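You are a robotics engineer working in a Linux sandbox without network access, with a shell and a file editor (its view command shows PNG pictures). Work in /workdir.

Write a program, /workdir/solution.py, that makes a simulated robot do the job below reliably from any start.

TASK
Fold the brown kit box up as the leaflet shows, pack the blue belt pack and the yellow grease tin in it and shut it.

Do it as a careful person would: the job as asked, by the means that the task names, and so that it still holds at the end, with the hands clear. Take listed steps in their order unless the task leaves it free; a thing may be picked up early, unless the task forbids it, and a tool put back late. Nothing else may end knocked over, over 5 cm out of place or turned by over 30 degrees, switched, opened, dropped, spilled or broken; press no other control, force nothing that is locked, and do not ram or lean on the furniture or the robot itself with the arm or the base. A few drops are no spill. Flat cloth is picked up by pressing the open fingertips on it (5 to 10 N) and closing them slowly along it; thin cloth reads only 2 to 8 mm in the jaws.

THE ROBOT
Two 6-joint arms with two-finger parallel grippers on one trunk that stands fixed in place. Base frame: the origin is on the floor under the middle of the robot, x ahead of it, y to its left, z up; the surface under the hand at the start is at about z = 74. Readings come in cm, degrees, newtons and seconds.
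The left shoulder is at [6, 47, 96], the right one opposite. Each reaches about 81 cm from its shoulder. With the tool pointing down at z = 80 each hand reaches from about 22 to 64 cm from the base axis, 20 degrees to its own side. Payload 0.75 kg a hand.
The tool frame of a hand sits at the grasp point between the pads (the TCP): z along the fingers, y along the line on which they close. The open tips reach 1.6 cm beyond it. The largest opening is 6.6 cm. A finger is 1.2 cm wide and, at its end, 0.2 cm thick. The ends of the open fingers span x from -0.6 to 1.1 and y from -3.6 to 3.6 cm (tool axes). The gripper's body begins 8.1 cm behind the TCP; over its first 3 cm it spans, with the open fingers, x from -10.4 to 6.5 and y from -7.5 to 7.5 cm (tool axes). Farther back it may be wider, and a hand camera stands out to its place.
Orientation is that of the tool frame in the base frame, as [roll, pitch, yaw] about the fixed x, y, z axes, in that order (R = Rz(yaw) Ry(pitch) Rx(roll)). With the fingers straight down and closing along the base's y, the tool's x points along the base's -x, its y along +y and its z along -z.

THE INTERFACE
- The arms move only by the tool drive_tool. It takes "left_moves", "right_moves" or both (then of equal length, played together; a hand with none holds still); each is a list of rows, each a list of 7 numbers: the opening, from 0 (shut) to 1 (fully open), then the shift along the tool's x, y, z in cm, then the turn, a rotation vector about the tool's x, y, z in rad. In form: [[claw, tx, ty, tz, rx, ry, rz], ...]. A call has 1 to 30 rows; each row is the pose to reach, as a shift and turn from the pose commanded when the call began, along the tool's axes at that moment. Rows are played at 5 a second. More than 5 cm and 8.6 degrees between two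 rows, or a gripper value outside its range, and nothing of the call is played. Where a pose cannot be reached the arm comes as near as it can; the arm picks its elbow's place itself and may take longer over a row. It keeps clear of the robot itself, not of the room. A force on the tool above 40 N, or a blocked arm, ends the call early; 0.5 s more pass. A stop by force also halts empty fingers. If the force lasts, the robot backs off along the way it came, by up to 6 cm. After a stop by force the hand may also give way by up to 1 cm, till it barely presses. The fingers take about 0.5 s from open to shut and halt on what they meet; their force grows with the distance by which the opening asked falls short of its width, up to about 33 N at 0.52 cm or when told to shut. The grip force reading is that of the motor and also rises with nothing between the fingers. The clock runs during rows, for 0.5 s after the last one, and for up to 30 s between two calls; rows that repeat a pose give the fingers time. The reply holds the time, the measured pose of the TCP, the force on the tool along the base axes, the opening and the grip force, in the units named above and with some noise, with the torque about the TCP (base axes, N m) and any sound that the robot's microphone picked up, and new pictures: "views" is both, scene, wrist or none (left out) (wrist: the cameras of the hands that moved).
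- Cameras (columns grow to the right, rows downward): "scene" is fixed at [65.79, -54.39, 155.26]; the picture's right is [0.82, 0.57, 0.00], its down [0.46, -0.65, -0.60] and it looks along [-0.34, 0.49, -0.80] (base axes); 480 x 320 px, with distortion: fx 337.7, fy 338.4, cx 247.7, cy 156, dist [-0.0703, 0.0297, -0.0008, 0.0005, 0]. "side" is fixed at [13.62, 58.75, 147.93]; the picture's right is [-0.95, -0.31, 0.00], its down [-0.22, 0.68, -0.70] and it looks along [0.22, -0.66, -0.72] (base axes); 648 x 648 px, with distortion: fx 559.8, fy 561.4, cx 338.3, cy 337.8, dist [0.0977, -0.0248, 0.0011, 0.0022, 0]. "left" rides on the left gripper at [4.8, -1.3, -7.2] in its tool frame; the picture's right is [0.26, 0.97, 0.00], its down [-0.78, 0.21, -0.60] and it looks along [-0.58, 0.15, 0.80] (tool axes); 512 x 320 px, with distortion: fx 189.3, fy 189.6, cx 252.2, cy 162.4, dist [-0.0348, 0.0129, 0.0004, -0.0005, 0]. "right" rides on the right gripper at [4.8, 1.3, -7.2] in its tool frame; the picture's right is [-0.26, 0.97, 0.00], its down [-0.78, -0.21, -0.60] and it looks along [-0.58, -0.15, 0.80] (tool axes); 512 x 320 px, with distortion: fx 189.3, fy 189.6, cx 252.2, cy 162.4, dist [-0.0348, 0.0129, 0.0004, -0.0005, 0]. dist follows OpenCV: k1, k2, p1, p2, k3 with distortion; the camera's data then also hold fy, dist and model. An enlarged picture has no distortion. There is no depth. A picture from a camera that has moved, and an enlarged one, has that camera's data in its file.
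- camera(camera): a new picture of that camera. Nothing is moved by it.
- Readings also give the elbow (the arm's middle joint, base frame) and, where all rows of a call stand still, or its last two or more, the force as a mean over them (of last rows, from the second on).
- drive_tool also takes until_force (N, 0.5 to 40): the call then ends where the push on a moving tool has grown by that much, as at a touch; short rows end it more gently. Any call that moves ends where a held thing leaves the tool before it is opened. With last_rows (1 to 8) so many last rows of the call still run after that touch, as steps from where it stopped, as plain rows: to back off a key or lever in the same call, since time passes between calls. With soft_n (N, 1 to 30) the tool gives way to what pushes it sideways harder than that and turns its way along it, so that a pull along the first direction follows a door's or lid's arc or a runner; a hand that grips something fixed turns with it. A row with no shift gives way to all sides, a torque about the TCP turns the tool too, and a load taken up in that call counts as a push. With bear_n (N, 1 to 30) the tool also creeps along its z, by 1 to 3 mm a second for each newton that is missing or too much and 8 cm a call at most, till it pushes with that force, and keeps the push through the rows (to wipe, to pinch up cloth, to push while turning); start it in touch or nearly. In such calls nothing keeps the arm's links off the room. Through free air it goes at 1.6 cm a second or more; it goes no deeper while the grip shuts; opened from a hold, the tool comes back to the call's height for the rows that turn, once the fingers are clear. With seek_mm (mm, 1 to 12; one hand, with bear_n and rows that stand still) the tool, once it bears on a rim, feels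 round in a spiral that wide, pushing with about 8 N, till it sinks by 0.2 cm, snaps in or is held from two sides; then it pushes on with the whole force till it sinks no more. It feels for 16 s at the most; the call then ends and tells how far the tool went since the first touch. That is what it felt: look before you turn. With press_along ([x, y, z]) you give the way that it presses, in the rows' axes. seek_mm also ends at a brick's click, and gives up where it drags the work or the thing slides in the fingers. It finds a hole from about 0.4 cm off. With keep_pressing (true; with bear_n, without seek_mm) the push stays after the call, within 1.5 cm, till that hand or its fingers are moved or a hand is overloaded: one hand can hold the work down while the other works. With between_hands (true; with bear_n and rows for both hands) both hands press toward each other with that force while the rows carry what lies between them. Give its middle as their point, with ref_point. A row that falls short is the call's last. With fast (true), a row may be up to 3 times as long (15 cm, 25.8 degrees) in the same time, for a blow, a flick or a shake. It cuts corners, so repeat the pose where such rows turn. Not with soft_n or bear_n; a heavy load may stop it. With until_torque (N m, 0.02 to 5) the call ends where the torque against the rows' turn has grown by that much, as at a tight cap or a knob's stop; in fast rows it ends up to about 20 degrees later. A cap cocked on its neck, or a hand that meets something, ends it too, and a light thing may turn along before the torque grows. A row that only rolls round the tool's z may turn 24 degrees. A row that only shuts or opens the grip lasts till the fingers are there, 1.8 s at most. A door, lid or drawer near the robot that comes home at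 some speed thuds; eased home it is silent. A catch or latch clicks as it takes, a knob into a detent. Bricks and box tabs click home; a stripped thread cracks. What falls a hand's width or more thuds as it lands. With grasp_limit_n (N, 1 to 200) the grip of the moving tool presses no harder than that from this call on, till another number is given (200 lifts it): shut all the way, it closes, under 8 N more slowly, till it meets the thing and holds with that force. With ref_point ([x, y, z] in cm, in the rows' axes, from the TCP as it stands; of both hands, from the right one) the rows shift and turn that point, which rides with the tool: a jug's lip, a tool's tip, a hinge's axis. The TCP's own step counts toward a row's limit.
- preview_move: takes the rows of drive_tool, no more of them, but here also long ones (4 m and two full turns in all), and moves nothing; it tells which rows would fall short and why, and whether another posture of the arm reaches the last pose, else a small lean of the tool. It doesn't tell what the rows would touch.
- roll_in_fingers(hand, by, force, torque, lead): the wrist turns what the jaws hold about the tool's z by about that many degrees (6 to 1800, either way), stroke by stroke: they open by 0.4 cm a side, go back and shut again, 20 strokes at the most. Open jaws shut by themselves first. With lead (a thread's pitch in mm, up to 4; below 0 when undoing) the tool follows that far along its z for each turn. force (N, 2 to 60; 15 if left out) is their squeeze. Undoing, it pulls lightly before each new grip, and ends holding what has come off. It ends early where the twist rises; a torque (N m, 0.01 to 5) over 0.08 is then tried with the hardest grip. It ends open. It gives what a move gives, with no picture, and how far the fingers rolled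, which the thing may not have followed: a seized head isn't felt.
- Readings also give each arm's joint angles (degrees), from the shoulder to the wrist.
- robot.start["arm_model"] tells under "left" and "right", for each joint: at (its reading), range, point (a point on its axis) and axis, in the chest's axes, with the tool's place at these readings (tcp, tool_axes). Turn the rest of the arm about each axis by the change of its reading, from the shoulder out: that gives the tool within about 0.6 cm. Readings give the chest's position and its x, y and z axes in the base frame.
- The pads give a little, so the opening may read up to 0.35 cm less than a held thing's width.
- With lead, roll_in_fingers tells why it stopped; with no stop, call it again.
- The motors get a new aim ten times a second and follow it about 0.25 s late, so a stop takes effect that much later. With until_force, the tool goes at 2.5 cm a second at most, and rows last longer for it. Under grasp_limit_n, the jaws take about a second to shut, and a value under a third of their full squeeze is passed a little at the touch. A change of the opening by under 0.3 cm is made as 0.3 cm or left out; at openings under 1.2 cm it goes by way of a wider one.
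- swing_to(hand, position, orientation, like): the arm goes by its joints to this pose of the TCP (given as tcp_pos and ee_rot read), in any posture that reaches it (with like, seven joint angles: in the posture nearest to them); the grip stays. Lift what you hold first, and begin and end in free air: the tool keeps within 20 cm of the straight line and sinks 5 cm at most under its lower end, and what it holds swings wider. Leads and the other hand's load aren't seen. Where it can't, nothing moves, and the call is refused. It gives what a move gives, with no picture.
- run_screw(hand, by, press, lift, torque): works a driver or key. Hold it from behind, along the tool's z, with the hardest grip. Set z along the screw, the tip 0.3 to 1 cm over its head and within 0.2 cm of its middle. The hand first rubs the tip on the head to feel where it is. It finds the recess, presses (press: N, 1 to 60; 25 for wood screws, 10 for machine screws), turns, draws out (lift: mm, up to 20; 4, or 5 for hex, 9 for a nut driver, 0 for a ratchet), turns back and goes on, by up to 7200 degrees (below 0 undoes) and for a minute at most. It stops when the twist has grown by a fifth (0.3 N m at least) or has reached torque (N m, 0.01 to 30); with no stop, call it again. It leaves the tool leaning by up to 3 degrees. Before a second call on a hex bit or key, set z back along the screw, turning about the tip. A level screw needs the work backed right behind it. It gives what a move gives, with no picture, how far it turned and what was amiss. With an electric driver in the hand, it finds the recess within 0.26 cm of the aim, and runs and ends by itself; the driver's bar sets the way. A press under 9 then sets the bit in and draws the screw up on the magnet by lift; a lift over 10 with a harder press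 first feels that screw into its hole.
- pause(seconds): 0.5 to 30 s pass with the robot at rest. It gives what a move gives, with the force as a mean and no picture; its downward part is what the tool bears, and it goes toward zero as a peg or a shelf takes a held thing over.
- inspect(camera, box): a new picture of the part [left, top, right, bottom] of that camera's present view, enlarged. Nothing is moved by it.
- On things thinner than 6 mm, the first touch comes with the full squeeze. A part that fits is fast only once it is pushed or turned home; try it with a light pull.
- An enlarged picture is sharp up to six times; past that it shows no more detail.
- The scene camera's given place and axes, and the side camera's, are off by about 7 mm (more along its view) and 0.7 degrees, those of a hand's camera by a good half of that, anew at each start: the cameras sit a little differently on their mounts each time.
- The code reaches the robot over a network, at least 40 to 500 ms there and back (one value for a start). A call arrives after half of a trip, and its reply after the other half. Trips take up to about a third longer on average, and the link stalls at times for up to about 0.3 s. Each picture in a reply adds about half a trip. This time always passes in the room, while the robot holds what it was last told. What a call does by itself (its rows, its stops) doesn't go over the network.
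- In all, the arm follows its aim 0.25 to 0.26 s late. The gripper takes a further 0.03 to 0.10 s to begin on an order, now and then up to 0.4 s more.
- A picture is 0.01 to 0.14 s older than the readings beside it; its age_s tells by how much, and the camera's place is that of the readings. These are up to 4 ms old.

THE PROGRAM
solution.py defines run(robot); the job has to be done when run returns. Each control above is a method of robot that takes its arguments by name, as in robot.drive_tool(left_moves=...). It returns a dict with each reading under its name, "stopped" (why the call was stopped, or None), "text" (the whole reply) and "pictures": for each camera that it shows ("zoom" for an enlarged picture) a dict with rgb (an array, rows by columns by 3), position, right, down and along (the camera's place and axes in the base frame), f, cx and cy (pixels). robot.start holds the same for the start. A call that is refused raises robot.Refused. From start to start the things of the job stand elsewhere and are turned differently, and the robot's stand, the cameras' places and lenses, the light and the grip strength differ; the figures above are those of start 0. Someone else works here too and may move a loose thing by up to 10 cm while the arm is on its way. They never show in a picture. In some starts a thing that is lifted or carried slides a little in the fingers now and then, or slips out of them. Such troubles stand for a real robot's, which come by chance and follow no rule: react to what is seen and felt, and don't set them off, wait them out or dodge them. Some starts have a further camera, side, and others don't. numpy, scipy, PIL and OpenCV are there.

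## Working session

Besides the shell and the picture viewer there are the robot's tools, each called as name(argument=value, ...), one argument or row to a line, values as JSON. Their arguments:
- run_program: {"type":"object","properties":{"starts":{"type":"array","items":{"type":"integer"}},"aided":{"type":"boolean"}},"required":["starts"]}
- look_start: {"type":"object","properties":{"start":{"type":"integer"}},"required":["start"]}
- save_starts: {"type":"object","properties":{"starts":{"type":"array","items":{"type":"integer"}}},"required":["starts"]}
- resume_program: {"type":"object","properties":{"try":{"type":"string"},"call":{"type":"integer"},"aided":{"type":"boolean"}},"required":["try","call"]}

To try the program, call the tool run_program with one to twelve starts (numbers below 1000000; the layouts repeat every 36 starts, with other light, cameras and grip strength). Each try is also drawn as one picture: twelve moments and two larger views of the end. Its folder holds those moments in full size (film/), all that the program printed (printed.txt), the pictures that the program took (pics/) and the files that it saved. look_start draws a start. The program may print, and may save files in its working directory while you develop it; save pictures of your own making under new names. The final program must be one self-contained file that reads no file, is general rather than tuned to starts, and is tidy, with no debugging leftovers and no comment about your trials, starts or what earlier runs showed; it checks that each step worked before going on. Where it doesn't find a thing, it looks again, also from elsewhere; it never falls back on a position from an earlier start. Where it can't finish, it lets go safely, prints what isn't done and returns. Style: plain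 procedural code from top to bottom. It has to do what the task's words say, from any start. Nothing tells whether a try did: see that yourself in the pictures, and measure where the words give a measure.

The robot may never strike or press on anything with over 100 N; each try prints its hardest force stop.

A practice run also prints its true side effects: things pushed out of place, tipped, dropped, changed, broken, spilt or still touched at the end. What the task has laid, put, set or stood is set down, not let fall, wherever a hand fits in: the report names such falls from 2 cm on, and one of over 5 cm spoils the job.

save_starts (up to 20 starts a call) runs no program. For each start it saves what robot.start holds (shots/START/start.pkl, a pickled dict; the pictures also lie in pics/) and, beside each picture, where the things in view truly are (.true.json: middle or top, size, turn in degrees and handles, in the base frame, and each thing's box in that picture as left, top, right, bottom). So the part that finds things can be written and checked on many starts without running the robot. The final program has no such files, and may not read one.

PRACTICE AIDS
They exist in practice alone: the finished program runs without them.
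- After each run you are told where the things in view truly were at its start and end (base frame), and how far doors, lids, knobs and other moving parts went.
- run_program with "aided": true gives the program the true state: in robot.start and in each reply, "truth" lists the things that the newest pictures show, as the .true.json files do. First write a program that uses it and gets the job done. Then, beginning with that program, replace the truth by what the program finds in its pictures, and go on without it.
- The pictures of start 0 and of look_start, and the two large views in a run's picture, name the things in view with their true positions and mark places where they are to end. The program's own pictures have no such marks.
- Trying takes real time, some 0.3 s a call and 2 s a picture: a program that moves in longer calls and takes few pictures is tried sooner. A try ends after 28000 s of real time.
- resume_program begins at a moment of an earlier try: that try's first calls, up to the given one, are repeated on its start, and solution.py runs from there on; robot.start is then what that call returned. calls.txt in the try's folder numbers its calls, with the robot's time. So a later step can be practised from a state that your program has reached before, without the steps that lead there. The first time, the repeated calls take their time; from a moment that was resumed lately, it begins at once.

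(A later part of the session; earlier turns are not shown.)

```bash
cd /workdir && wc -l src/*.py && cat src/a_base.py src/b_box.py src/c_move.py
```

```text
  138 src/a_base.py
   93 src/b_box.py
  129 src/c_move.py
  177 src/d_room.py
  339 src/e_see.py
  245 src/f_look.py
  168 src/g_plan.py
  152 src/h_shift.py
  297 src/i_fold.py
  123 src/j_pack.py
  127 src/k_lid.py
  113 src/l_run.py
 2101 total
"""Fold the kit box, pack the belt pack and the grease tin in it, and shut it.

Lengths are in cm. The box frame has its origin under the middle of the box's
floor, x toward the right side wall, y toward the lid and z up.
"""
import re
from itertools import product
from types import SimpleNamespace

import cv2
import numpy as np
from scipy.ndimage import map_coordinates, maximum_filter
from scipy.optimize import least_squares
from scipy.spatial import cKDTree
from scipy.spatial.distance import cdist
from scipy.spatial.transform import Rotation

TABLE = 74.0
HANDS = ("left", "right")
SIGN = {"left": -1, "right": 1}
OTHER = {"left": "right", "right": "left"}
BACK, UP = np.eye(3)[1:]

now = SimpleNamespace()  # all that is known of the robot and the work


class Trouble(Exception):
    """A step that could not be done."""


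# ---------------------------------------------------------------- small geometry

def vec(*values):
    return np.array(values, float)


def length(v):
    return np.linalg.norm(v, axis=-1)


def unit(v):
    return v / length(v)[..., None]


def turn(rotvec):
    return cv2.Rodrigues(np.asarray(rotvec, float))[0]


def rotvec_of(R):
    return Rotation.from_matrix(R).as_rotvec()


def rot_y(a):
    c, s, o = np.cos(a), np.sin(a), np.zeros(np.shape(a))
    return np.stack([c, o, s, o, o + 1, o, -s, o, c], -1).reshape(*o.shape, 3, 3)


def rot_z(a):
    c, s, o = np.cos(a), np.sin(a), np.zeros(np.shape(a))
    return np.stack([c, -s, o, s, c, o, o, o, o + 1], -1).reshape(*o.shape, 3, 3)


def frame(z, y):
    """Axes with this z, and y as near to the given one as can be."""
    x = unit(np.cross(y, z))
    return np.stack([x, np.cross(unit(z), x), unit(z)], -1)


def grid(*ranges):
    """Every combination of some values, one to a row."""
    return np.stack(np.meshgrid(*ranges, indexing="ij"), -1).reshape(-1, len(ranges)).astype(float)


DOWN = frame(-UP, vec(0, 1, 0))  # the tool's axes with the fingers straight down


# ---------------------------------------------------------------- the arms' geometry

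UPPER, BEND, FORE, HAND = 30.585, np.arctan2(5.955, 30), 30.0, 19.97
Q_LOW = np.radians([-175, -104, 2, -175, -105, -175])
Q_HIGH = np.radians([175, 70, 178, 175, 126, 175])
OPENING = 6.6
TIP = vec(0.25, 0, 1.6)  # the end of the shut fingers, in tool axes


def shoulder(hand):
    return vec(6, -47 * SIGN[hand], 96)


def links(hand, q):
    """The TCP, the tool's axes, and a point and an axis for each joint."""
    s, q = SIGN[hand], np.moveaxis(q, -1, 0)
    waist = rot_z(s * q[0])
    base = shoulder(hand) + 0 * waist[..., 2]
    elbow = base + (waist @ rot_y(q[1] + BEND))[..., 2] * UPPER
    fore = waist @ rot_y(q[1] + q[2])
    wrist = elbow + fore[..., 2] * FORE
    rolled = fore @ rot_z(s * q[3])
    R = rolled @ rot_y(q[4]) @ rot_z(s * q[5])
    points = [base, base, elbow, wrist, wrist, wrist]
    axes = [s * waist[..., 2], waist[..., 1], waist[..., 1], s * fore[..., 2], rolled[..., 1], s * R[..., 2]]
    return wrist + R[..., 2] * HAND, R, np.stack(points, -2), np.stack(axes, -2)


def forward(hand, q):
    return links(hand, q)[:2]


def inverse(hand, p, R):
    """The joint angles for a pose, with the wrist bent down; they are NaN where it is out of reach."""
    s = SIGN[hand]
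    w = p - R[..., 2] * HAND - shoulder(hand)
    d = length(w)
    d = np.where((d > 8) & (d < UPPER + FORE - 0.01), d, np.nan)
    waist = np.arctan2(w[..., 1], w[..., 0])
    lift = np.arccos(w[..., 2] / d) - np.arccos((UPPER ** 2 + d * d - FORE ** 2) / (2 * UPPER * d)) - BEND
    elbow = np.pi + BEND - np.arccos((UPPER ** 2 + FORE ** 2 - d * d) / (2 * UPPER * FORE))
    M = np.swapaxes(rot_z(waist) @ rot_y(lift + elbow), -1, -2) @ R
    return np.stack([s * waist, lift, elbow, s * np.arctan2(M[..., 1, 2], M[..., 0, 2]),
                     np.arccos(np.clip(M[..., 2, 2], -1, 1)), s * np.arctan2(M[..., 2, 1], -M[..., 2, 0])], -1)


def joint_torques(hand, q, force):
    """What a force (N) at the fingertips asks of each joint (N m)."""
    p, R, points, axes = links(hand, q)
    return np.sum(np.cross(axes, (p + R @ TIP)[..., None, :] - points) * force[..., None, :], -1) / 100


def weight_torques(hand, q):
    """What the arm's own weight puts on each joint (N m)."""
    _, R, points, axes = links(hand, q)
    base, elbow, wrist = (points[..., i, :] for i in (0, 2, 3))
    masses = [(0.8, base + 0.7 * (elbow - base), 2), (0.8, elbow + 0.55 * (wrist - elbow), 3),
              (0.85, wrist + R @ vec(-1, 0, 8.5), 6)]
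    return -0.0981 * sum(np.cross(axes, centre[..., None, :] - points)[..., 2] * mass * (np.arange(6) < carried_by)
                         for mass, centre, carried_by in masses)


# ---------------------------------------------------------------- the box's geometry

CARD = 0.3  # the card's thickness


def make_panels():
    """Each panel of the flat blank: what it hangs on, its crease, the way out from it, its outline."""
    panels = {}

    def add(name, parent, pivot, out, outline):
        outline = np.array(outline, float)
        if np.sum(outline[:, 0] * np.roll(outline[:, 1], -1) - outline[:, 1] * np.roll(outline[:, 0], -1)) < 0:
            outline = outline[::-1]
        panels[name] = SimpleNamespace(parent=parent, pivot=vec(*pivot, CARD / 2), out=vec(*out, 0),
                                       axis=vec(out[1], -out[0], 0), outline=outline)

    def strip(y0, x0, y1, x1):
        return [(x0, y0), (x1, y1), (-x1, y1), (-x0, y0)]

    add("floor", None, (0, 0), (0, 1), strip(-7.66, 9.15, 7.65, 9.15))
    add("front", "floor", (0, -7.66), (0, -1), strip(-7.66, 9.25, -12.96, 9.25))
    add("top", "front", (0, -12.96), (0, -1), strip(-12.96, 8.9, -13.64, 8.9))
    add("inner", "top", (0, -13.64), (0, -1), strip(-13.64, 8.87, -18.85, 8.6))
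    add("back", "floor", (0, 7.65), (0, 1), strip(7.65, 9.2, 12.96, 9.2))
    add("lid", "back", (0, 12.96), (0, 1), strip(12.96, 8.75, 27.25, 8.75))
    add("flap", "lid", (0, 27.25), (0, 1), strip(27.25, 8.25, 31.7, 7.05))
    ear = [(9.55, 7.32), (14.32, 7.32), (14.32, 11.27), (13.3, 13.25), (9.55, 13.25)]
    wing = [(8.7, 13.5), (9.65, 13.73), (10.53, 14.3), (11.43, 15.27), (12.38, 16.73), (13.25, 18.48),
            (13.25, 24.8), (8.7, 26.6)]
    for s in (1, -1):
        add(("side", s), "floor", (9.15 * s, 0), (s, 0),
            [(9.15 * s, -7.32), (14.5 * s, -7.32), (14.5 * s, 7.32), (9.15 * s, 7.32)])
        for end in (1, -1):
            add(("ear", s, end), ("side", s), (11.9 * s, 7.32 * end), (0, end), [(x * s, y * end) for x, y in ear])
        add(("wing", s), "lid", (8.7 * s, 20), (s, 0), [(x * s, y) for x, y in wing])
    return panels


PANELS = make_panels()
SIDES, WINGS = ([(name, s) for s in (1, -1)] for name in ("side", "wing"))
EARS = [("ear", s, end) for s, end in product((1, -1), repeat=2)]


def kind(name):
    return name if isinstance(name, str) else name[0]


def chain(name):
    """A panel and all that it hangs on."""
    return [name] + chain(PANELS[name].parent) if name else []


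def rolled(front, bend):
    """The creases of the front wall, with its inner wall bent over by so much in all."""
    return {"front": front, "top": bend / 2, "inner": bend / 2}


def ears_of(name, angle):
    return {ear: angle for ear in EARS if PANELS[ear].parent == name}


def placements(angles):
    """For each panel the turn and shift that take it from the flat blank to its folded place."""
    placed = {"floor": (np.eye(3), np.zeros(3))}
    for name, panel in PANELS.items():
        if panel.parent:
            R, t = placed[panel.parent]
            fold = turn(panel.axis * np.radians(angles[name]))
            placed[name] = R @ fold, t + R @ (panel.pivot - fold @ panel.pivot)
    return placed


def box_axes(pose=None):
    x, y, yaw = now.box if pose is None else pose
    return rot_z(yaw), vec(x, y, TABLE)


def world(x, y, z):
    """A point of the box frame in the base frame."""
    R, t = box_axes()
    return t + R @ vec(x, y, z)


def way(x, y, z):
    """A direction of the box frame in the base frame."""
    return box_axes()[0] @ vec(x, y, z)


def in_box(p):
    R, t = box_axes()
    return (p - t) @ R


# ---------------------------------------------------------------- moving the arms

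STIFFNESS = vec(100, 265, 227, 100, 95, 15)  # N m per rad
SAG = np.radians([0, 0.145, 0.17, 0.6, 1.0, 1.0])  # rad per N m of the arm's weight
STICK = np.radians([0.22, 0.75, 0.42, 0.15, 0.11, 0.33])  # how far friction holds each joint back


def read_joints(hand):
    """The motors' angles, taken from the TCP's reading since that has more digits."""
    r = now.reading
    rough = np.radians(np.delete(r[hand + "_joint angles"], 2))
    R = Rotation.from_euler("xyz", r[hand + "_ee_rot"], degrees=True).as_matrix()
    fine = inverse(hand, vec(*r[hand + "_tcp_pos"]), R)
    return fine if np.abs(fine - rough).max() < 0.005 else rough


def true_joints(hand):
    return read_joints(hand) + now.arm[hand].offset


def jaws(hand):
    return now.reading[hand + "_gripper_width"]


def tip_at(hand, side=0):
    """Where the end of the fingers is, in the box frame: their middle, or the finger on one side."""
    p, R = forward(hand, true_joints(hand))
    return in_box(p + R @ (TIP + vec(0, side * jaws(hand) / 2, 0)))


def take_over(hand):
    """Start following an arm from where it rests; a swing on the spot makes its commanded pose known."""
    arm = now.arm[hand]
    q = read_joints(hand)
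    p, R = forward(hand, q - SAG * weight_torques(hand, q))
    now.reading = now.robot.swing_to(hand=hand, position=p.tolist(),
                                     orientation=Rotation.from_matrix(R).as_euler("xyz", degrees=True).tolist())
    arm.commanded = p, R
    arm.q = true_joints(hand)
    arm.grip = min(1.0, jaws(hand) / (OPENING - 0.05))
    arm.drift = np.zeros(6)
    arm.push = np.zeros(3)


def step(q, grip, push=(0, 0, 0)):
    """One row of a path: joint angles, the opening (0 to 1) and a force to exert."""
    return SimpleNamespace(q=q, grip=grip, push=vec(*push))


def line(hand, poses, pace=1.0, start=None):
    """Rows along straight lines through poses: (TCP, axes, opening), or with a force as a fourth."""
    last = start or now.arm[hand]
    grip, push = last.grip, last.push
    p, R = forward(hand, last.q)
    path = []
    for p1, R1, grip1, *force in poses:
        push1 = force[0] if force else np.zeros(3)
        swing = rotvec_of(R.T @ R1)
        n = int(max(length(p1 - p) / pace, np.degrees(length(swing)) / min(6, 5 * pace),
                    length(push1 - push) / 4, abs(grip1 - grip) / 0.3) - 1e-3) + 1
        ks = np.arange(1, n + 1) / n
        qs = inverse(hand, p + ks[:, None] * (p1 - p), np.array([R @ turn(k * swing) for k in ks]))
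        if np.isnan(qs).any():
            raise Trouble("the %s hand can't reach" % hand)
        path += [step(q, grip + k * (grip1 - grip), push + k * (push1 - push)) for q, k in zip(qs, ks)]
        p, R, grip, push = p1, R1, grip1, push1
    return path


def glide(hand, q0, q1, grip):
    """Rows along a straight line in the joints."""
    p, R = forward(hand, np.linspace(q0, q1, 9))
    far = length(np.diff(p, axis=0)).max() * 8
    wide = length(rotvec_of(np.swapaxes(R[:-1], 1, 2) @ R[1:])).max() * 8
    n = int(max(far / 3.5, np.degrees(wide) / 7)) + 1
    return [step(q, grip) for q in np.linspace(q0, q1, n + 1)[1:]]


def aims(hand, path):
    """The poses to command so that the soft, sticking joints follow a path, and each joint's way of moving."""
    arm = now.arm[hand]
    q = np.array([row.q for row in path])
    load = joint_torques(hand, q, np.array([row.push for row in path])) / STIFFNESS
    drifts = [arm.drift]
    for change in np.diff(np.vstack([arm.q, q]), axis=0):
        drifts.append(np.clip(drifts[-1] + change / np.radians(0.1), -1, 1))
    drifts = np.array(drifts[1:])
    return list(zip(*forward(hand, q - arm.offset - SAG * weight_torques(hand, q) + STICK * drifts + load), drifts))


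def play(paths, rest=1, carrying=False, squeeze=200):
    """Play paths of one or both hands together; `rest` more rows let them settle."""
    count = max(len(path) for path in paths.values()) + rest
    paths = {hand: path + path[-1:] * (count - len(path)) for hand, path in paths.items()}
    wanted = {hand: aims(hand, path) for hand, path in paths.items()}
    rows = []
    before = {hand: now.arm[hand].commanded for hand in paths}
    for i in range(count):
        shifts = {h: (wanted[h][i][0] - before[h][0], rotvec_of(before[h][1].T @ wanted[h][i][1])) for h in paths}
        n = int(max(max(length(d) / 4.8, np.degrees(length(w)) / 8.3) for d, w in shifts.values())) + 1
        for k in np.arange(1, n + 1) / n:
            rows.append((i, {h: (before[h][0] + k * d, before[h][1] @ turn(k * w)) for h, (d, w) in shifts.items()}))
        before = rows[-1][1]
    for first in range(0, len(rows), 30):
        part = rows[first:first + 30]
        moves = {}
        for hand, path in paths.items():
            p0, R0 = now.arm[hand].commanded
            moves[hand + "_moves"] = [[float(np.clip(path[i].grip, 0, 1)), *(R0.T @ (poses[hand][0] - p0)).tolist(),
                                       *rotvec_of(R0.T @ poses[hand][1]).tolist()] for i, poses in part]
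        now.reading = now.robot.drive_tool(**moves, grasp_limit_n=squeeze, views="none")
        now.clicks += sum(said.count("click") for said in re.findall("heard:.*", now.reading["text"]))
        why = now.reading["stopped"] or "".join(re.findall("out of reach.*", now.reading["text"])[:1])
        if why:
            remaining = {hand: [step(arm.q, arm.grip, arm.push)] for hand, arm in now.arm.items()}
            for hand in HANDS:
                take_over(hand)
            if carrying or "left the tool" not in why:  # card that slides between the fingers counts as held
                raise Trouble("a hand was " + why)
            i = part[min(int(re.search(r"\d+", why).group()), len(part)) - 1][0]
            remaining.update({hand: path[i:i + 1] * 3 + path[i:] for hand, path in paths.items()})
            return play(remaining, 0, carrying, squeeze)
        i, poses = part[-1]
        for hand, path in paths.items():
            arm = now.arm[hand]
            arm.commanded, arm.drift = poses[hand], wanted[hand][i][2]
            arm.q, arm.grip, arm.push = path[i].q, path[i].grip, path[i].push
```

```bash
cd /workdir && cat src/h_shift.py src/l_run.py src/g_plan.py
```

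```text
# ---------------------------------------------------------------- sliding the box

DRAG_FORCE = 11
TRUNK = 10  # card that is pushed under the robot's plate must stay this far ahead
EASY = 2.3  # for a plan that costs more, a better place is sought for the box
SPAN = vec(1, 1, 22)  # how far the card's ends go for each change of its pose
DRAG_PLACES = {"floor": FLOOR_PLACES, "back": LID_PLACES, "front": grid((-6, 0, 6), (-10.3, -16.3))}
CHANCE = np.random.default_rng(0)


def along_slide(points, goal, count=8):
    """Where points of the box frame are at some moments of a straight slide to a pose."""
    return np.array([points @ R.T + t for R, t in map(box_axes, np.linspace(now.box, goal, count))])


def slide_is_clear(rim, goal, things):
    """Whether the card gets to a pose without nearing the leaflet, the robot, the table's edge or a loose thing."""
    points = along_slide(rim, goal)
    gaps = [leaflet_gap(points), points[..., 0] - TRUNK, table_gap(along_slide(np.zeros((1, 3)), goal)) - 8]
    gaps = np.array([gap.min(1) for gap in gaps + [thing_gap(thing, points) for thing in things]])
    return (gaps >= np.minimum(gaps[:, :1] - 0.2, 1.3)).all()


def best_pose(jobs, later, things, bound):
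    """Search by chance, far and wide and then round the best find, for a pose within a straight slide at which
    one of some jobs is easy, and as many of the others and the later ones as can be."""
    def consider(pose, total):
        if total >= best.cost or not slide_is_clear(rim, pose, things):
            return False
        limit = min(3 * EASY, 1 + (best.cost - total) / 2)
        plans = sorted((choose(job, pose, things, max(limit, EASY)) for job in jobs), key=lambda plan: plan.cost)
        total += 2 * max(0, plans[0].cost - 1) if plans[0].hand else np.inf
        total += sum(0.6 * np.clip(plan.cost - 1, 0, EASY - 1) for plan in plans[1:])
        for job in later:
            if total < best.cost:
                total += 0.4 * max(0, choose(job, pose, things, EASY).cost - 1)
        if total < best.cost:
            best.cost, best.pose, best.plan = total, pose, plans[0]
        return True

    def consider_move(pose):
        return consider(pose, 0.5 + length((pose - now.box) * SPAN) / 30)

    rim = folded(RIM_PANEL, RIM, now.angles)[::2, 0]
    best = SimpleNamespace(cost=bound, pose=None)
    consider(now.box, 0)
    tried = 0
    for _ in range(2500):
        anywhere = vec(39, 0, now.box[2]) + CHANCE.uniform(-1, 1, 3) * (14, 24, 1.3)
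        tried += consider_move(now.box + (anywhere - now.box) * CHANCE.choice((0.3, 1, 1)))
        if tried > (80 if best.pose is not None else 400):
            break
    for spread in np.geomspace(5, 0.7, 60) if best.pose is not None else ():
        consider_move(best.pose + CHANCE.normal(0, spread, 3) / SPAN)
    return best


def rate_slide(hand, ways, goal):
    """The ways that a hand can keep to while the box slides to a pose, cheapest first, as rate gives them."""
    costs = np.full((3, len(ways.stops)), np.inf)
    swept = np.zeros((len(ways.stops), 3, len(RADII), 3))
    poses = np.linspace(now.box, goal, 3)
    for k, pose in enumerate(poses):
        index, costs_there, swept_there = rate(hand, ways, pose, now.things, 3, len(ways.stops))
        costs[k, index], swept[index, k] = costs_there, swept_there[:, 0]
    costs[:, np.ptp([postures(hand, ways, pose)[:, 0, 5] for pose in poses], axis=0) > 2] = np.inf
    index = np.argsort(costs.max(0))[:400]
    return index, costs.max(0)[index], swept[index]


def tow(goal):
    """Pinch a raised side wall and slide the box to a pose by it; tell whether a hand was found that can do so."""
    def pinch(name, shift, R, width, rise=0):
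        tip = hinge(name)[0] + (0, shift, 3.2 + rise + tip_drop(R))
        return stop(tip, R, width / OPENING, bends={} if width else None)

    ways = [(abs(skew) / 90 + abs(shift) / 12, [pinch(name, shift, R, *how) for how in ((4, 3.5), (4, 0), (0, 0))])
            for name in SIDES if abs(now.angles[name] - 90) < 15
            for shift, skew, side in product((0, -4, 4), SKEWS, (1, -1))
            for R in [along_edge(PANELS[name].out, skew, side, 0)]]
    if not ways:
        return False
    ways = bundle(ways, [(raised(card_points()),)] * 2)
    cost, hand, i = min((costs[0], hand, index[0]) for hand in HANDS for index, costs, _ in [rate_slide(hand, ways, goal)])
    if np.isinf(cost):
        return False
    stops = ways.stops[i]
    retire(OTHER[hand])
    approach(hand, stops[0], 0.1)
    follow(hand, stops, rest=3)
    if jaws(hand) > 0.08:
        play({hand: line(hand, [in_world(stops[2], pose) for pose in slide_poses(goal)])}, rest=2)
        now.box = goal
    follow(hand, [stops[1]], rest=2)
    follow(hand, [stops[0]], rest=0)
    return True


def slide_poses(goal):
    return np.linspace(now.box, goal, int(length((goal - now.box) * SPAN) / 0.8) + 2)


def drag_holds(goal):
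    """Places far apart at which both hands can press on flat card all the way to a pose, or None."""
    places = [places for name, places in DRAG_PLACES.items() if now.angles[name] < 8]
    ways = bundle(holds_on(np.vstack(places), DRAG_FORCE), [(raised(card_points()),)])
    (lefts, left_costs, left_swept), (rights, right_costs, right_swept) = (rate_slide(hand, ways, goal) for hand in HANDS)
    best = 8, None
    for left, cost, swept in zip(lefts, left_costs, left_swept):
        total = cost + right_costs + 25 / (length(ways.tip[rights, 0] - ways.tip[left, 0]) + 0.1)
        near = np.flatnonzero(total < best[0])
        if len(near):
            gaps = np.min([arm_gap(right_swept[near, k], swept[k]) for k in range(3)], 0)
            total = total[near] + tightness(gaps - 1.5, 3)
            if total.min() < best[0]:
                best = total.min(), {"left": ways.stops[left][0], "right": ways.stops[rights[near[total.argmin()]]][0]}
    return best[1]


def drag(goal):
    """Press on the card with both hands and slide it to a pose; tell whether places were found to do so."""
    holds = drag_holds(goal)
    if not holds:
        return False
    for hand in HANDS:
        retire(hand)
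    if all(touch_down(hand, s) for hand, s in holds.items()):
        paths = {}
        for hand, s in holds.items():
            places = [in_world(s, pose) for pose in slide_poses(goal)]
            ahead = 0.45 * DRAG_FORCE * unit(places[-1][0] - places[0][0] + 1e-6)
            paths[hand] = line(hand, places[:1] + [(p, R, grip, push + ahead) for p, R, grip, push in places])
        play(paths, rest=2)
        now.box = goal
    for hand in HANDS:
        let_go(hand)
    return True


def slide_box(goal):
    """Slide the box to a pose, in as many legs as it takes."""
    for hand in HANDS:
        let_go(hand)
    far = np.inf
    for near in (0.5, 1.5, 1.5, 1.5, 1.5, 1.5):
        before, far = far, length((goal - now.box) * SPAN)
        legs = [now.box + (goal - now.box) * share for share in (1, 0.5, 0.25)]
        short = [now.box + (leg - now.box) * min(1, 18 / (far + 0.1)) for leg in legs]
        if not (near < far < before - 1 and (any(map(tow, legs)) or any(map(drag, short)))):
            return
        look_at_box()

# ---------------------------------------------------------------- the whole job

# For each kind of work: how it is planned, how it is done, and the angle that it leaves.
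WORK = {"side": (panel_job, raise_panel, 88), "ear": (ear_job, turn_ear, 90), "top": (lift_job, lift_front, 42),
        "front": (roll_job, lock_front, 90), "wing": (panel_job, raise_panel, 90),
        "flap": (panel_job, raise_panel, 75), "lid": (lid_job, shut_lid, 90),
        **dict.fromkeys(SIZES, (pack_job, pack, 0))}
LEAST = {"side": 85, "ear": 62, "top": 24, "wing": 84, "flap": 62}  # the least angles at which creases have to rest


def jobs_for(names, later=()):
    """Jobs as the card is now, and later ones as it will be by then."""
    jobs = [WORK[kind(name)][0](name, now.angles) for name in names]
    state = {**now.angles, **{name: WORK[kind(name)][2] for name in names}}
    for name in later:
        jobs.append(WORK[kind(name)][0](name, state))
        state[name] = WORK[kind(name)][2]
    return jobs


def make_room(names, later):
    """Slide the box to where the work is easier, and set loose things aside if that makes it much easier still."""
    jobs = jobs_for(names, later)
    jobs, later = jobs[:len(names)], jobs[len(names):]
    best = best_pose(jobs, later, now.things, np.inf)
    if names[0] not in SIZES and (best.pose is None or best.plan.cost > EASY + 0.5):
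        cleared = best_pose(jobs, later, [], best.cost - 2.5)
        if cleared.pose is not None:
            swept = cleared.plan.swept.reshape(-1, 3)
            needed = np.vstack([*along_slide(card_points(), cleared.pose), swept[swept[:, 2] < TABLE + 6]])
            barring = [thing for thing in now.things if thing_gap(thing, needed).min() < 3]
            if all([set_aside(thing, needed) for thing in barring]):
                best = cleared
    if best.pose is not None and slide_is_clear(folded(RIM_PANEL, RIM, now.angles)[::2, 0], best.pose, now.things):
        slide_box(best.pose)


def next_plan(names, later=()):
    """A plan for the easiest of some jobs; the box is moved first if none of them is easy where it is."""
    for limit in (EASY, 1.7 * EASY, 3 * EASY, np.inf):
        plan = min((choose(job, now.box, now.things, limit) for job in jobs_for(names)), key=lambda plan: plan.cost)
        if plan.hand:
            return plan
        if np.isfinite(limit):
            make_room(names, later)
    raise Trouble("there is no room to work on the %s" % kind(names[0]))


def still_open(names):
    """Which of some jobs still want doing; the front wall has to be lifted before it can be locked."""
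    if names == ["front"]:
        return [] if now.locked else ["top"] if now.angles["front"] < LEAST["top"] else names
    if names == ["lid"]:
        return [] if now.shut else now.angles["back"] < 8 and still_open(WINGS) or names
    if names[0] in SIZES:
        return [thing.name for thing in now.things if thing.name in names]
    return [name for name in names if now.angles[name] < LEAST[kind(name)]]


def work_on(names, later=()):
    """Do some jobs, the easiest first, each till it is seen or felt to be done."""
    name, troubled, now.failed = names[0], False, []
    for _ in range(len(names) + 8):
        try:
            if troubled:
                look_at_box(name if name in PANELS else None)
            if name in SIZES and (troubled or not now.failed):
                for thing in [thing for thing in now.things if thing.name == name]:
                    check_packed(thing)
            troubled, left = False, still_open(names)
            if not left:
                return
            plan = next_plan(left, [crease for crease in later if crease not in left])
            name = plan.job.name
            now.failed.append(plan)
            if not plan.helps or take_hold(plan):
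                WORK[kind(name)][1](plan)
        except Trouble as trouble:
            print("Trying again, since", trouble)
            troubled = True
    if troubled or still_open(names):
        raise Trouble("the work on the %s keeps going wrong" % kind(name))


def run(robot):
    now.robot, now.reading = robot, robot.start
    now.arm = {hand: SimpleNamespace(offset=np.zeros(6), hold=None, load=0) for hand in HANDS}
    now.angles = dict.fromkeys(PANELS, 0.0)
    now.box, now.leaflet, now.things, now.packed = np.zeros(3), None, [], []
    now.locked, now.clicks, now.shut, now.failed = [], 0, False, []
    for hand in HANDS:
        note_camera(hand, robot.start["pictures"][hand])
        take_over(hand)
    steps = [("finding the blank and the things", survey),
             ("raising the sides", work_on, SIDES, EARS + ["top"]),
             ("turning the ears in", work_on, EARS, ["top", "front"]),
             ("raising and locking the front wall", work_on, ["front"], ["front"]),
             ("raising the lid's wings and flap", work_on, WINGS + ["flap"]),
             *(("packing the " + name, work_on, [name], ["lid"]) for name in SIZES),
             ("shutting the lid", work_on, ["lid"])]
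    try:
        while steps:
            steps[0][1](*steps[0][2:])
            steps.pop(0)
        print("The box is folded, packed and shut.")
    except (Trouble, robot.Refused) as trouble:
        print("Stopped, since %s. Not done: %s." % (trouble, ", ".join(step[0] for step in steps)))
    for hand in HANDS:
        try:
            retire(hand)
        except (Trouble, robot.Refused) as trouble:
            print("The %s hand stays where it is, since %s." % (hand, trouble))

# ---------------------------------------------------------------- finding room for both hands

HOLD_FORCE = 18
HOLDING = attitudes((0, 15, 30, 43), 8)
FLOOR_PLACES = grid((-6, -3, 0, 3, 6), (-5.5, -2, 2, 5.5))
LID_PLACES = grid((-6, -3, 0, 3, 6), (16.5, 19.5, 22.5, 25))
FRONT_PLACES = grid((-6, 0, 6), (-10.3,))


def stop(tip, R, grip, side=0, push=(0, 0, 0), bends=None):
    """A place for a fingertip, with the tool's axes and a force to exert, all in the box frame.
    The stops that tell how the card is bent at that moment are the ones checked for room."""
    return SimpleNamespace(tip=vec(*tip), R=R, grip=grip, side=side, push=vec(*push), bends=bends)


def in_world(s, pose=None):
    R, t = box_axes(pose)
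    tcp = s.tip - s.R @ (TIP + vec(0, s.side * s.grip * OPENING / 2, 0))
    return t + R @ tcp, R @ s.R, s.grip, R @ s.push


def tip_drop(R):
    """How far a fingertip's lowest corner lies under its middle."""
    return 0.62 * abs(R[2, 0]) + 0.1 * abs(R[2, 1]) + 0.04


def bundle(ways, cards):
    """Ways (cost, stops) as arrays, with what it costs each hand to pass the card at each checked stop."""
    keys = [[s for s in stops if s.bends is not None] for _, stops in ways]
    tip, R, grip, side, push = (np.array([[getattr(s, field) for s in stops] for stops in keys])
                                for field in ("tip", "R", "grip", "side", "push"))
    tcp = tip - R @ TIP - R[..., 1] * (side * grip * OPENING / 2)[..., None]
    costs = {}
    for hand in HANDS:
        centres = hand_balls(hand, tcp, R, grip)
        gaps = [card_gap(centres[:, k], *trees) for k, trees in enumerate(cards)]
        costs[hand] = vec(*(cost for cost, _ in ways)) + tightness(np.min(gaps, 0), 2)
    return SimpleNamespace(stops=[stops for _, stops in ways], costs=costs, tip=tip, tcp=tcp, R=R, grip=grip, push=push)


def holds_on(places, force=HOLD_FORCE):
    """Ways in which shut fingers may press on the card; staying where a hand presses already is the cheapest."""
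    ways = [(0.5 * np.arccos(-R[2, 2]), [stop((x, y, CARD + tip_drop(R)), R, 0, 0, -force * UP, {})])
            for x, y in places for R in HOLDING]
    held = [now.arm[hand].hold for hand in HANDS if now.arm[hand].hold]
    return ways + [(-0.5, [s]) for s in held if length(places - s.tip[:2]).min() < 1]


def make_job(name, ways, holds, state):
    """A piece of work for one hand while the other holds the card, with the creases as in state.
    Each help by that other hand comes with the checked stops of the work during which it is given."""
    bends = [s.bends for s in ways[0][1] if s.bends is not None]
    points = [card_points({**state, **bent}) for bent in bends]
    cards = [(raised(all_of_it), raised(card_points({**state, **bent}, bent))) for all_of_it, bent in zip(points, bends)]
    around = [(raised(np.vstack(points)),)] * sum(s.bends is not None for s in holds[0][1])
    work = bundle(ways, cards)
    holds = bundle(holds, around)
    for plan in now.failed:  # a way that has been tried in vain, and those much like it, are less welcome
        if plan.job.name == name:
            work.costs[plan.hand] += 0.5 * np.exp(-4 * np.abs(work.R - work.R[plan.index]).max((1, 2, 3)))
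            holds.costs[OTHER[plan.hand]] += 0.4 * (length(holds.tip[:, 0] - plan.helps[0][0].tip) < 1)
    return SimpleNamespace(name=name, work=work, helps=[(holds, slice(None))], card=np.vstack(points)[::3])


def table_gap(points):
    return (points @ now.table.inward - now.table.corner).min(-1)


def postures(hand, ways, pose, index=slice(None)):
    R, t = box_axes(pose)
    return inverse(hand, ways.tcp[index] @ R.T + t, R @ ways.R[index])


def rate(hand, ways, pose, things, limit=np.inf, most=500):
    """The ways that a hand can take with the box at a pose, cheapest first: index, cost and the balls swept."""
    R, t = box_axes(pose)
    index = np.flatnonzero(ways.costs[hand] < limit)
    q = postures(hand, ways, pose, index)
    cost = ways.costs[hand][index] + joint_cost(q).max(1)
    cost[np.abs(np.diff(q, axis=1)).max((1, 2), initial=0) > 1.5] = np.inf
    keep = np.argsort(cost)[:min(most, np.sum(cost < limit))]
    index, q, cost = index[keep], q[keep], cost[keep]
    swept, tips = balls(hand, q, ways.grip[index]), ways.tip[index] @ R.T + t
    cost += tightness(room_gap(swept, things).min(1), 2)
    cost += np.where(tips[..., 2] < TABLE + 1, tightness(table_gap(tips) + 1, 3), 0).max(1)
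    k = np.argmax(length(ways.push[0]))  # the robot keeps clear of itself where its arms are told to be
    told = balls(hand, q[:, k] + joint_torques(hand, q[:, k], ways.push[index, k] @ R.T) / STIFFNESS, ways.grip[index, k])
    cost += tightness((plate_gap(told) - RADII).min(-1) - 0.3, 0.5)
    order = np.argsort(cost)[:np.sum(cost < limit)]
    return index[order], cost[order], np.concatenate([swept, told[:, None]], 1)[order]


def card_room(points, pose):
    """The cost of having card at these points of the box frame, for the leaflet and the robot's plate."""
    R, t = box_axes(pose)
    points = points @ R.T + t
    under_plate = np.hypot(np.maximum(points[:, 0] - PLATE[0], 0), np.maximum(PLATE[1] - 2.5 - points[:, 2], 0))
    return 0.5 * tightness(min(leaflet_gap(points).min() + 0.5, under_plate.min() - 1), 2.5)


def choose(job, pose, things, limit=np.inf):
    """The best hand and way for a job, and the best ways for the other hand to help."""
    best = SimpleNamespace(job=job, cost=limit, hand=None)
    base = card_room(job.card, pose)
    for hand in HANDS if base < limit else ():
        works = rate(hand, job.work, pose, things, best.cost - base)
        if len(works[0]) == 0:
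            continue
        rated = [rate(OTHER[hand], ways, pose, things, best.cost - base - works[1][0]) for ways, _ in job.helps]
        for i, cost, swept in list(zip(*works))[:12]:
            total, helps = base + cost, []
            for (ways, during), (index, costs, held) in zip(job.helps, rated):
                twist = np.cross(job.work.tip[i] - ways.tip[index, :1], job.work.push[i])[:, during, 2]
                costs = costs + np.abs(twist).max(1, initial=0) / 50
                near = np.flatnonzero(total + costs < best.cost)
                if len(near) == 0:
                    break
                costs = costs[near] + tightness(arm_gap(held[near], swept[during]).min(1) - 1.5, 3)
                total, helps = total + costs.min(), helps + [ways.stops[index[near[costs.argmin()]]]]
            if total < best.cost and len(helps) == len(rated):
                best = SimpleNamespace(job=job, cost=total, hand=hand, index=i, stops=job.work.stops[i], swept=swept,
                                       helps=helps)
    return best


def approach(hand, s, above=1.5):
    p, R, grip, _ = in_world(s)
    q = inverse(hand, p + UP * above, R)
    if np.isnan(q).any():
        raise Trouble("the %s hand can't reach" % hand)
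    travel(hand, q, grip)


def follow(hand, stops, pace=0.8, **options):
    play({hand: line(hand, [in_world(s) for s in stops], pace)}, **options)


def bearing(hand, push=(0, 0, 0)):
    """Rows for the holding hand to bear down, and to push sideways as well."""
    arm = now.arm[hand]
    return line(hand, [(*forward(hand, arm.q), arm.grip, way(*(arm.hold.push + push)))])


def touch_down(hand, s):
    """Set the fingers lightly on a place; tell whether they came to rest at its height."""
    approach(hand, s)
    follow(hand, [stop(s.tip, s.R, 0, 0, -2 * UP)], 0.6)
    now.arm[hand].hold = s
    return abs(tip_at(hand)[2] - s.tip[2]) < 0.55


def take_hold(plan):
    """Have the other hand hold the card for a plan; tell whether it does so where it should."""
    holder, s = OTHER[plan.hand], plan.helps[0][0]
    if now.arm[holder].hold is s and length(tip_at(holder) - s.tip) < 1:
        follow(holder, [s], rest=0)
        return True
    let_go(holder)
    retire(plan.hand)
    landed = touch_down(holder, s)
    if landed:
        play({holder: bearing(holder)})
    else:
        retire(holder)
    before = world(*s.tip)
    look_at_box()
    return landed and now.arm[holder].hold is s and length(world(*s.tip) - before) < 1
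```

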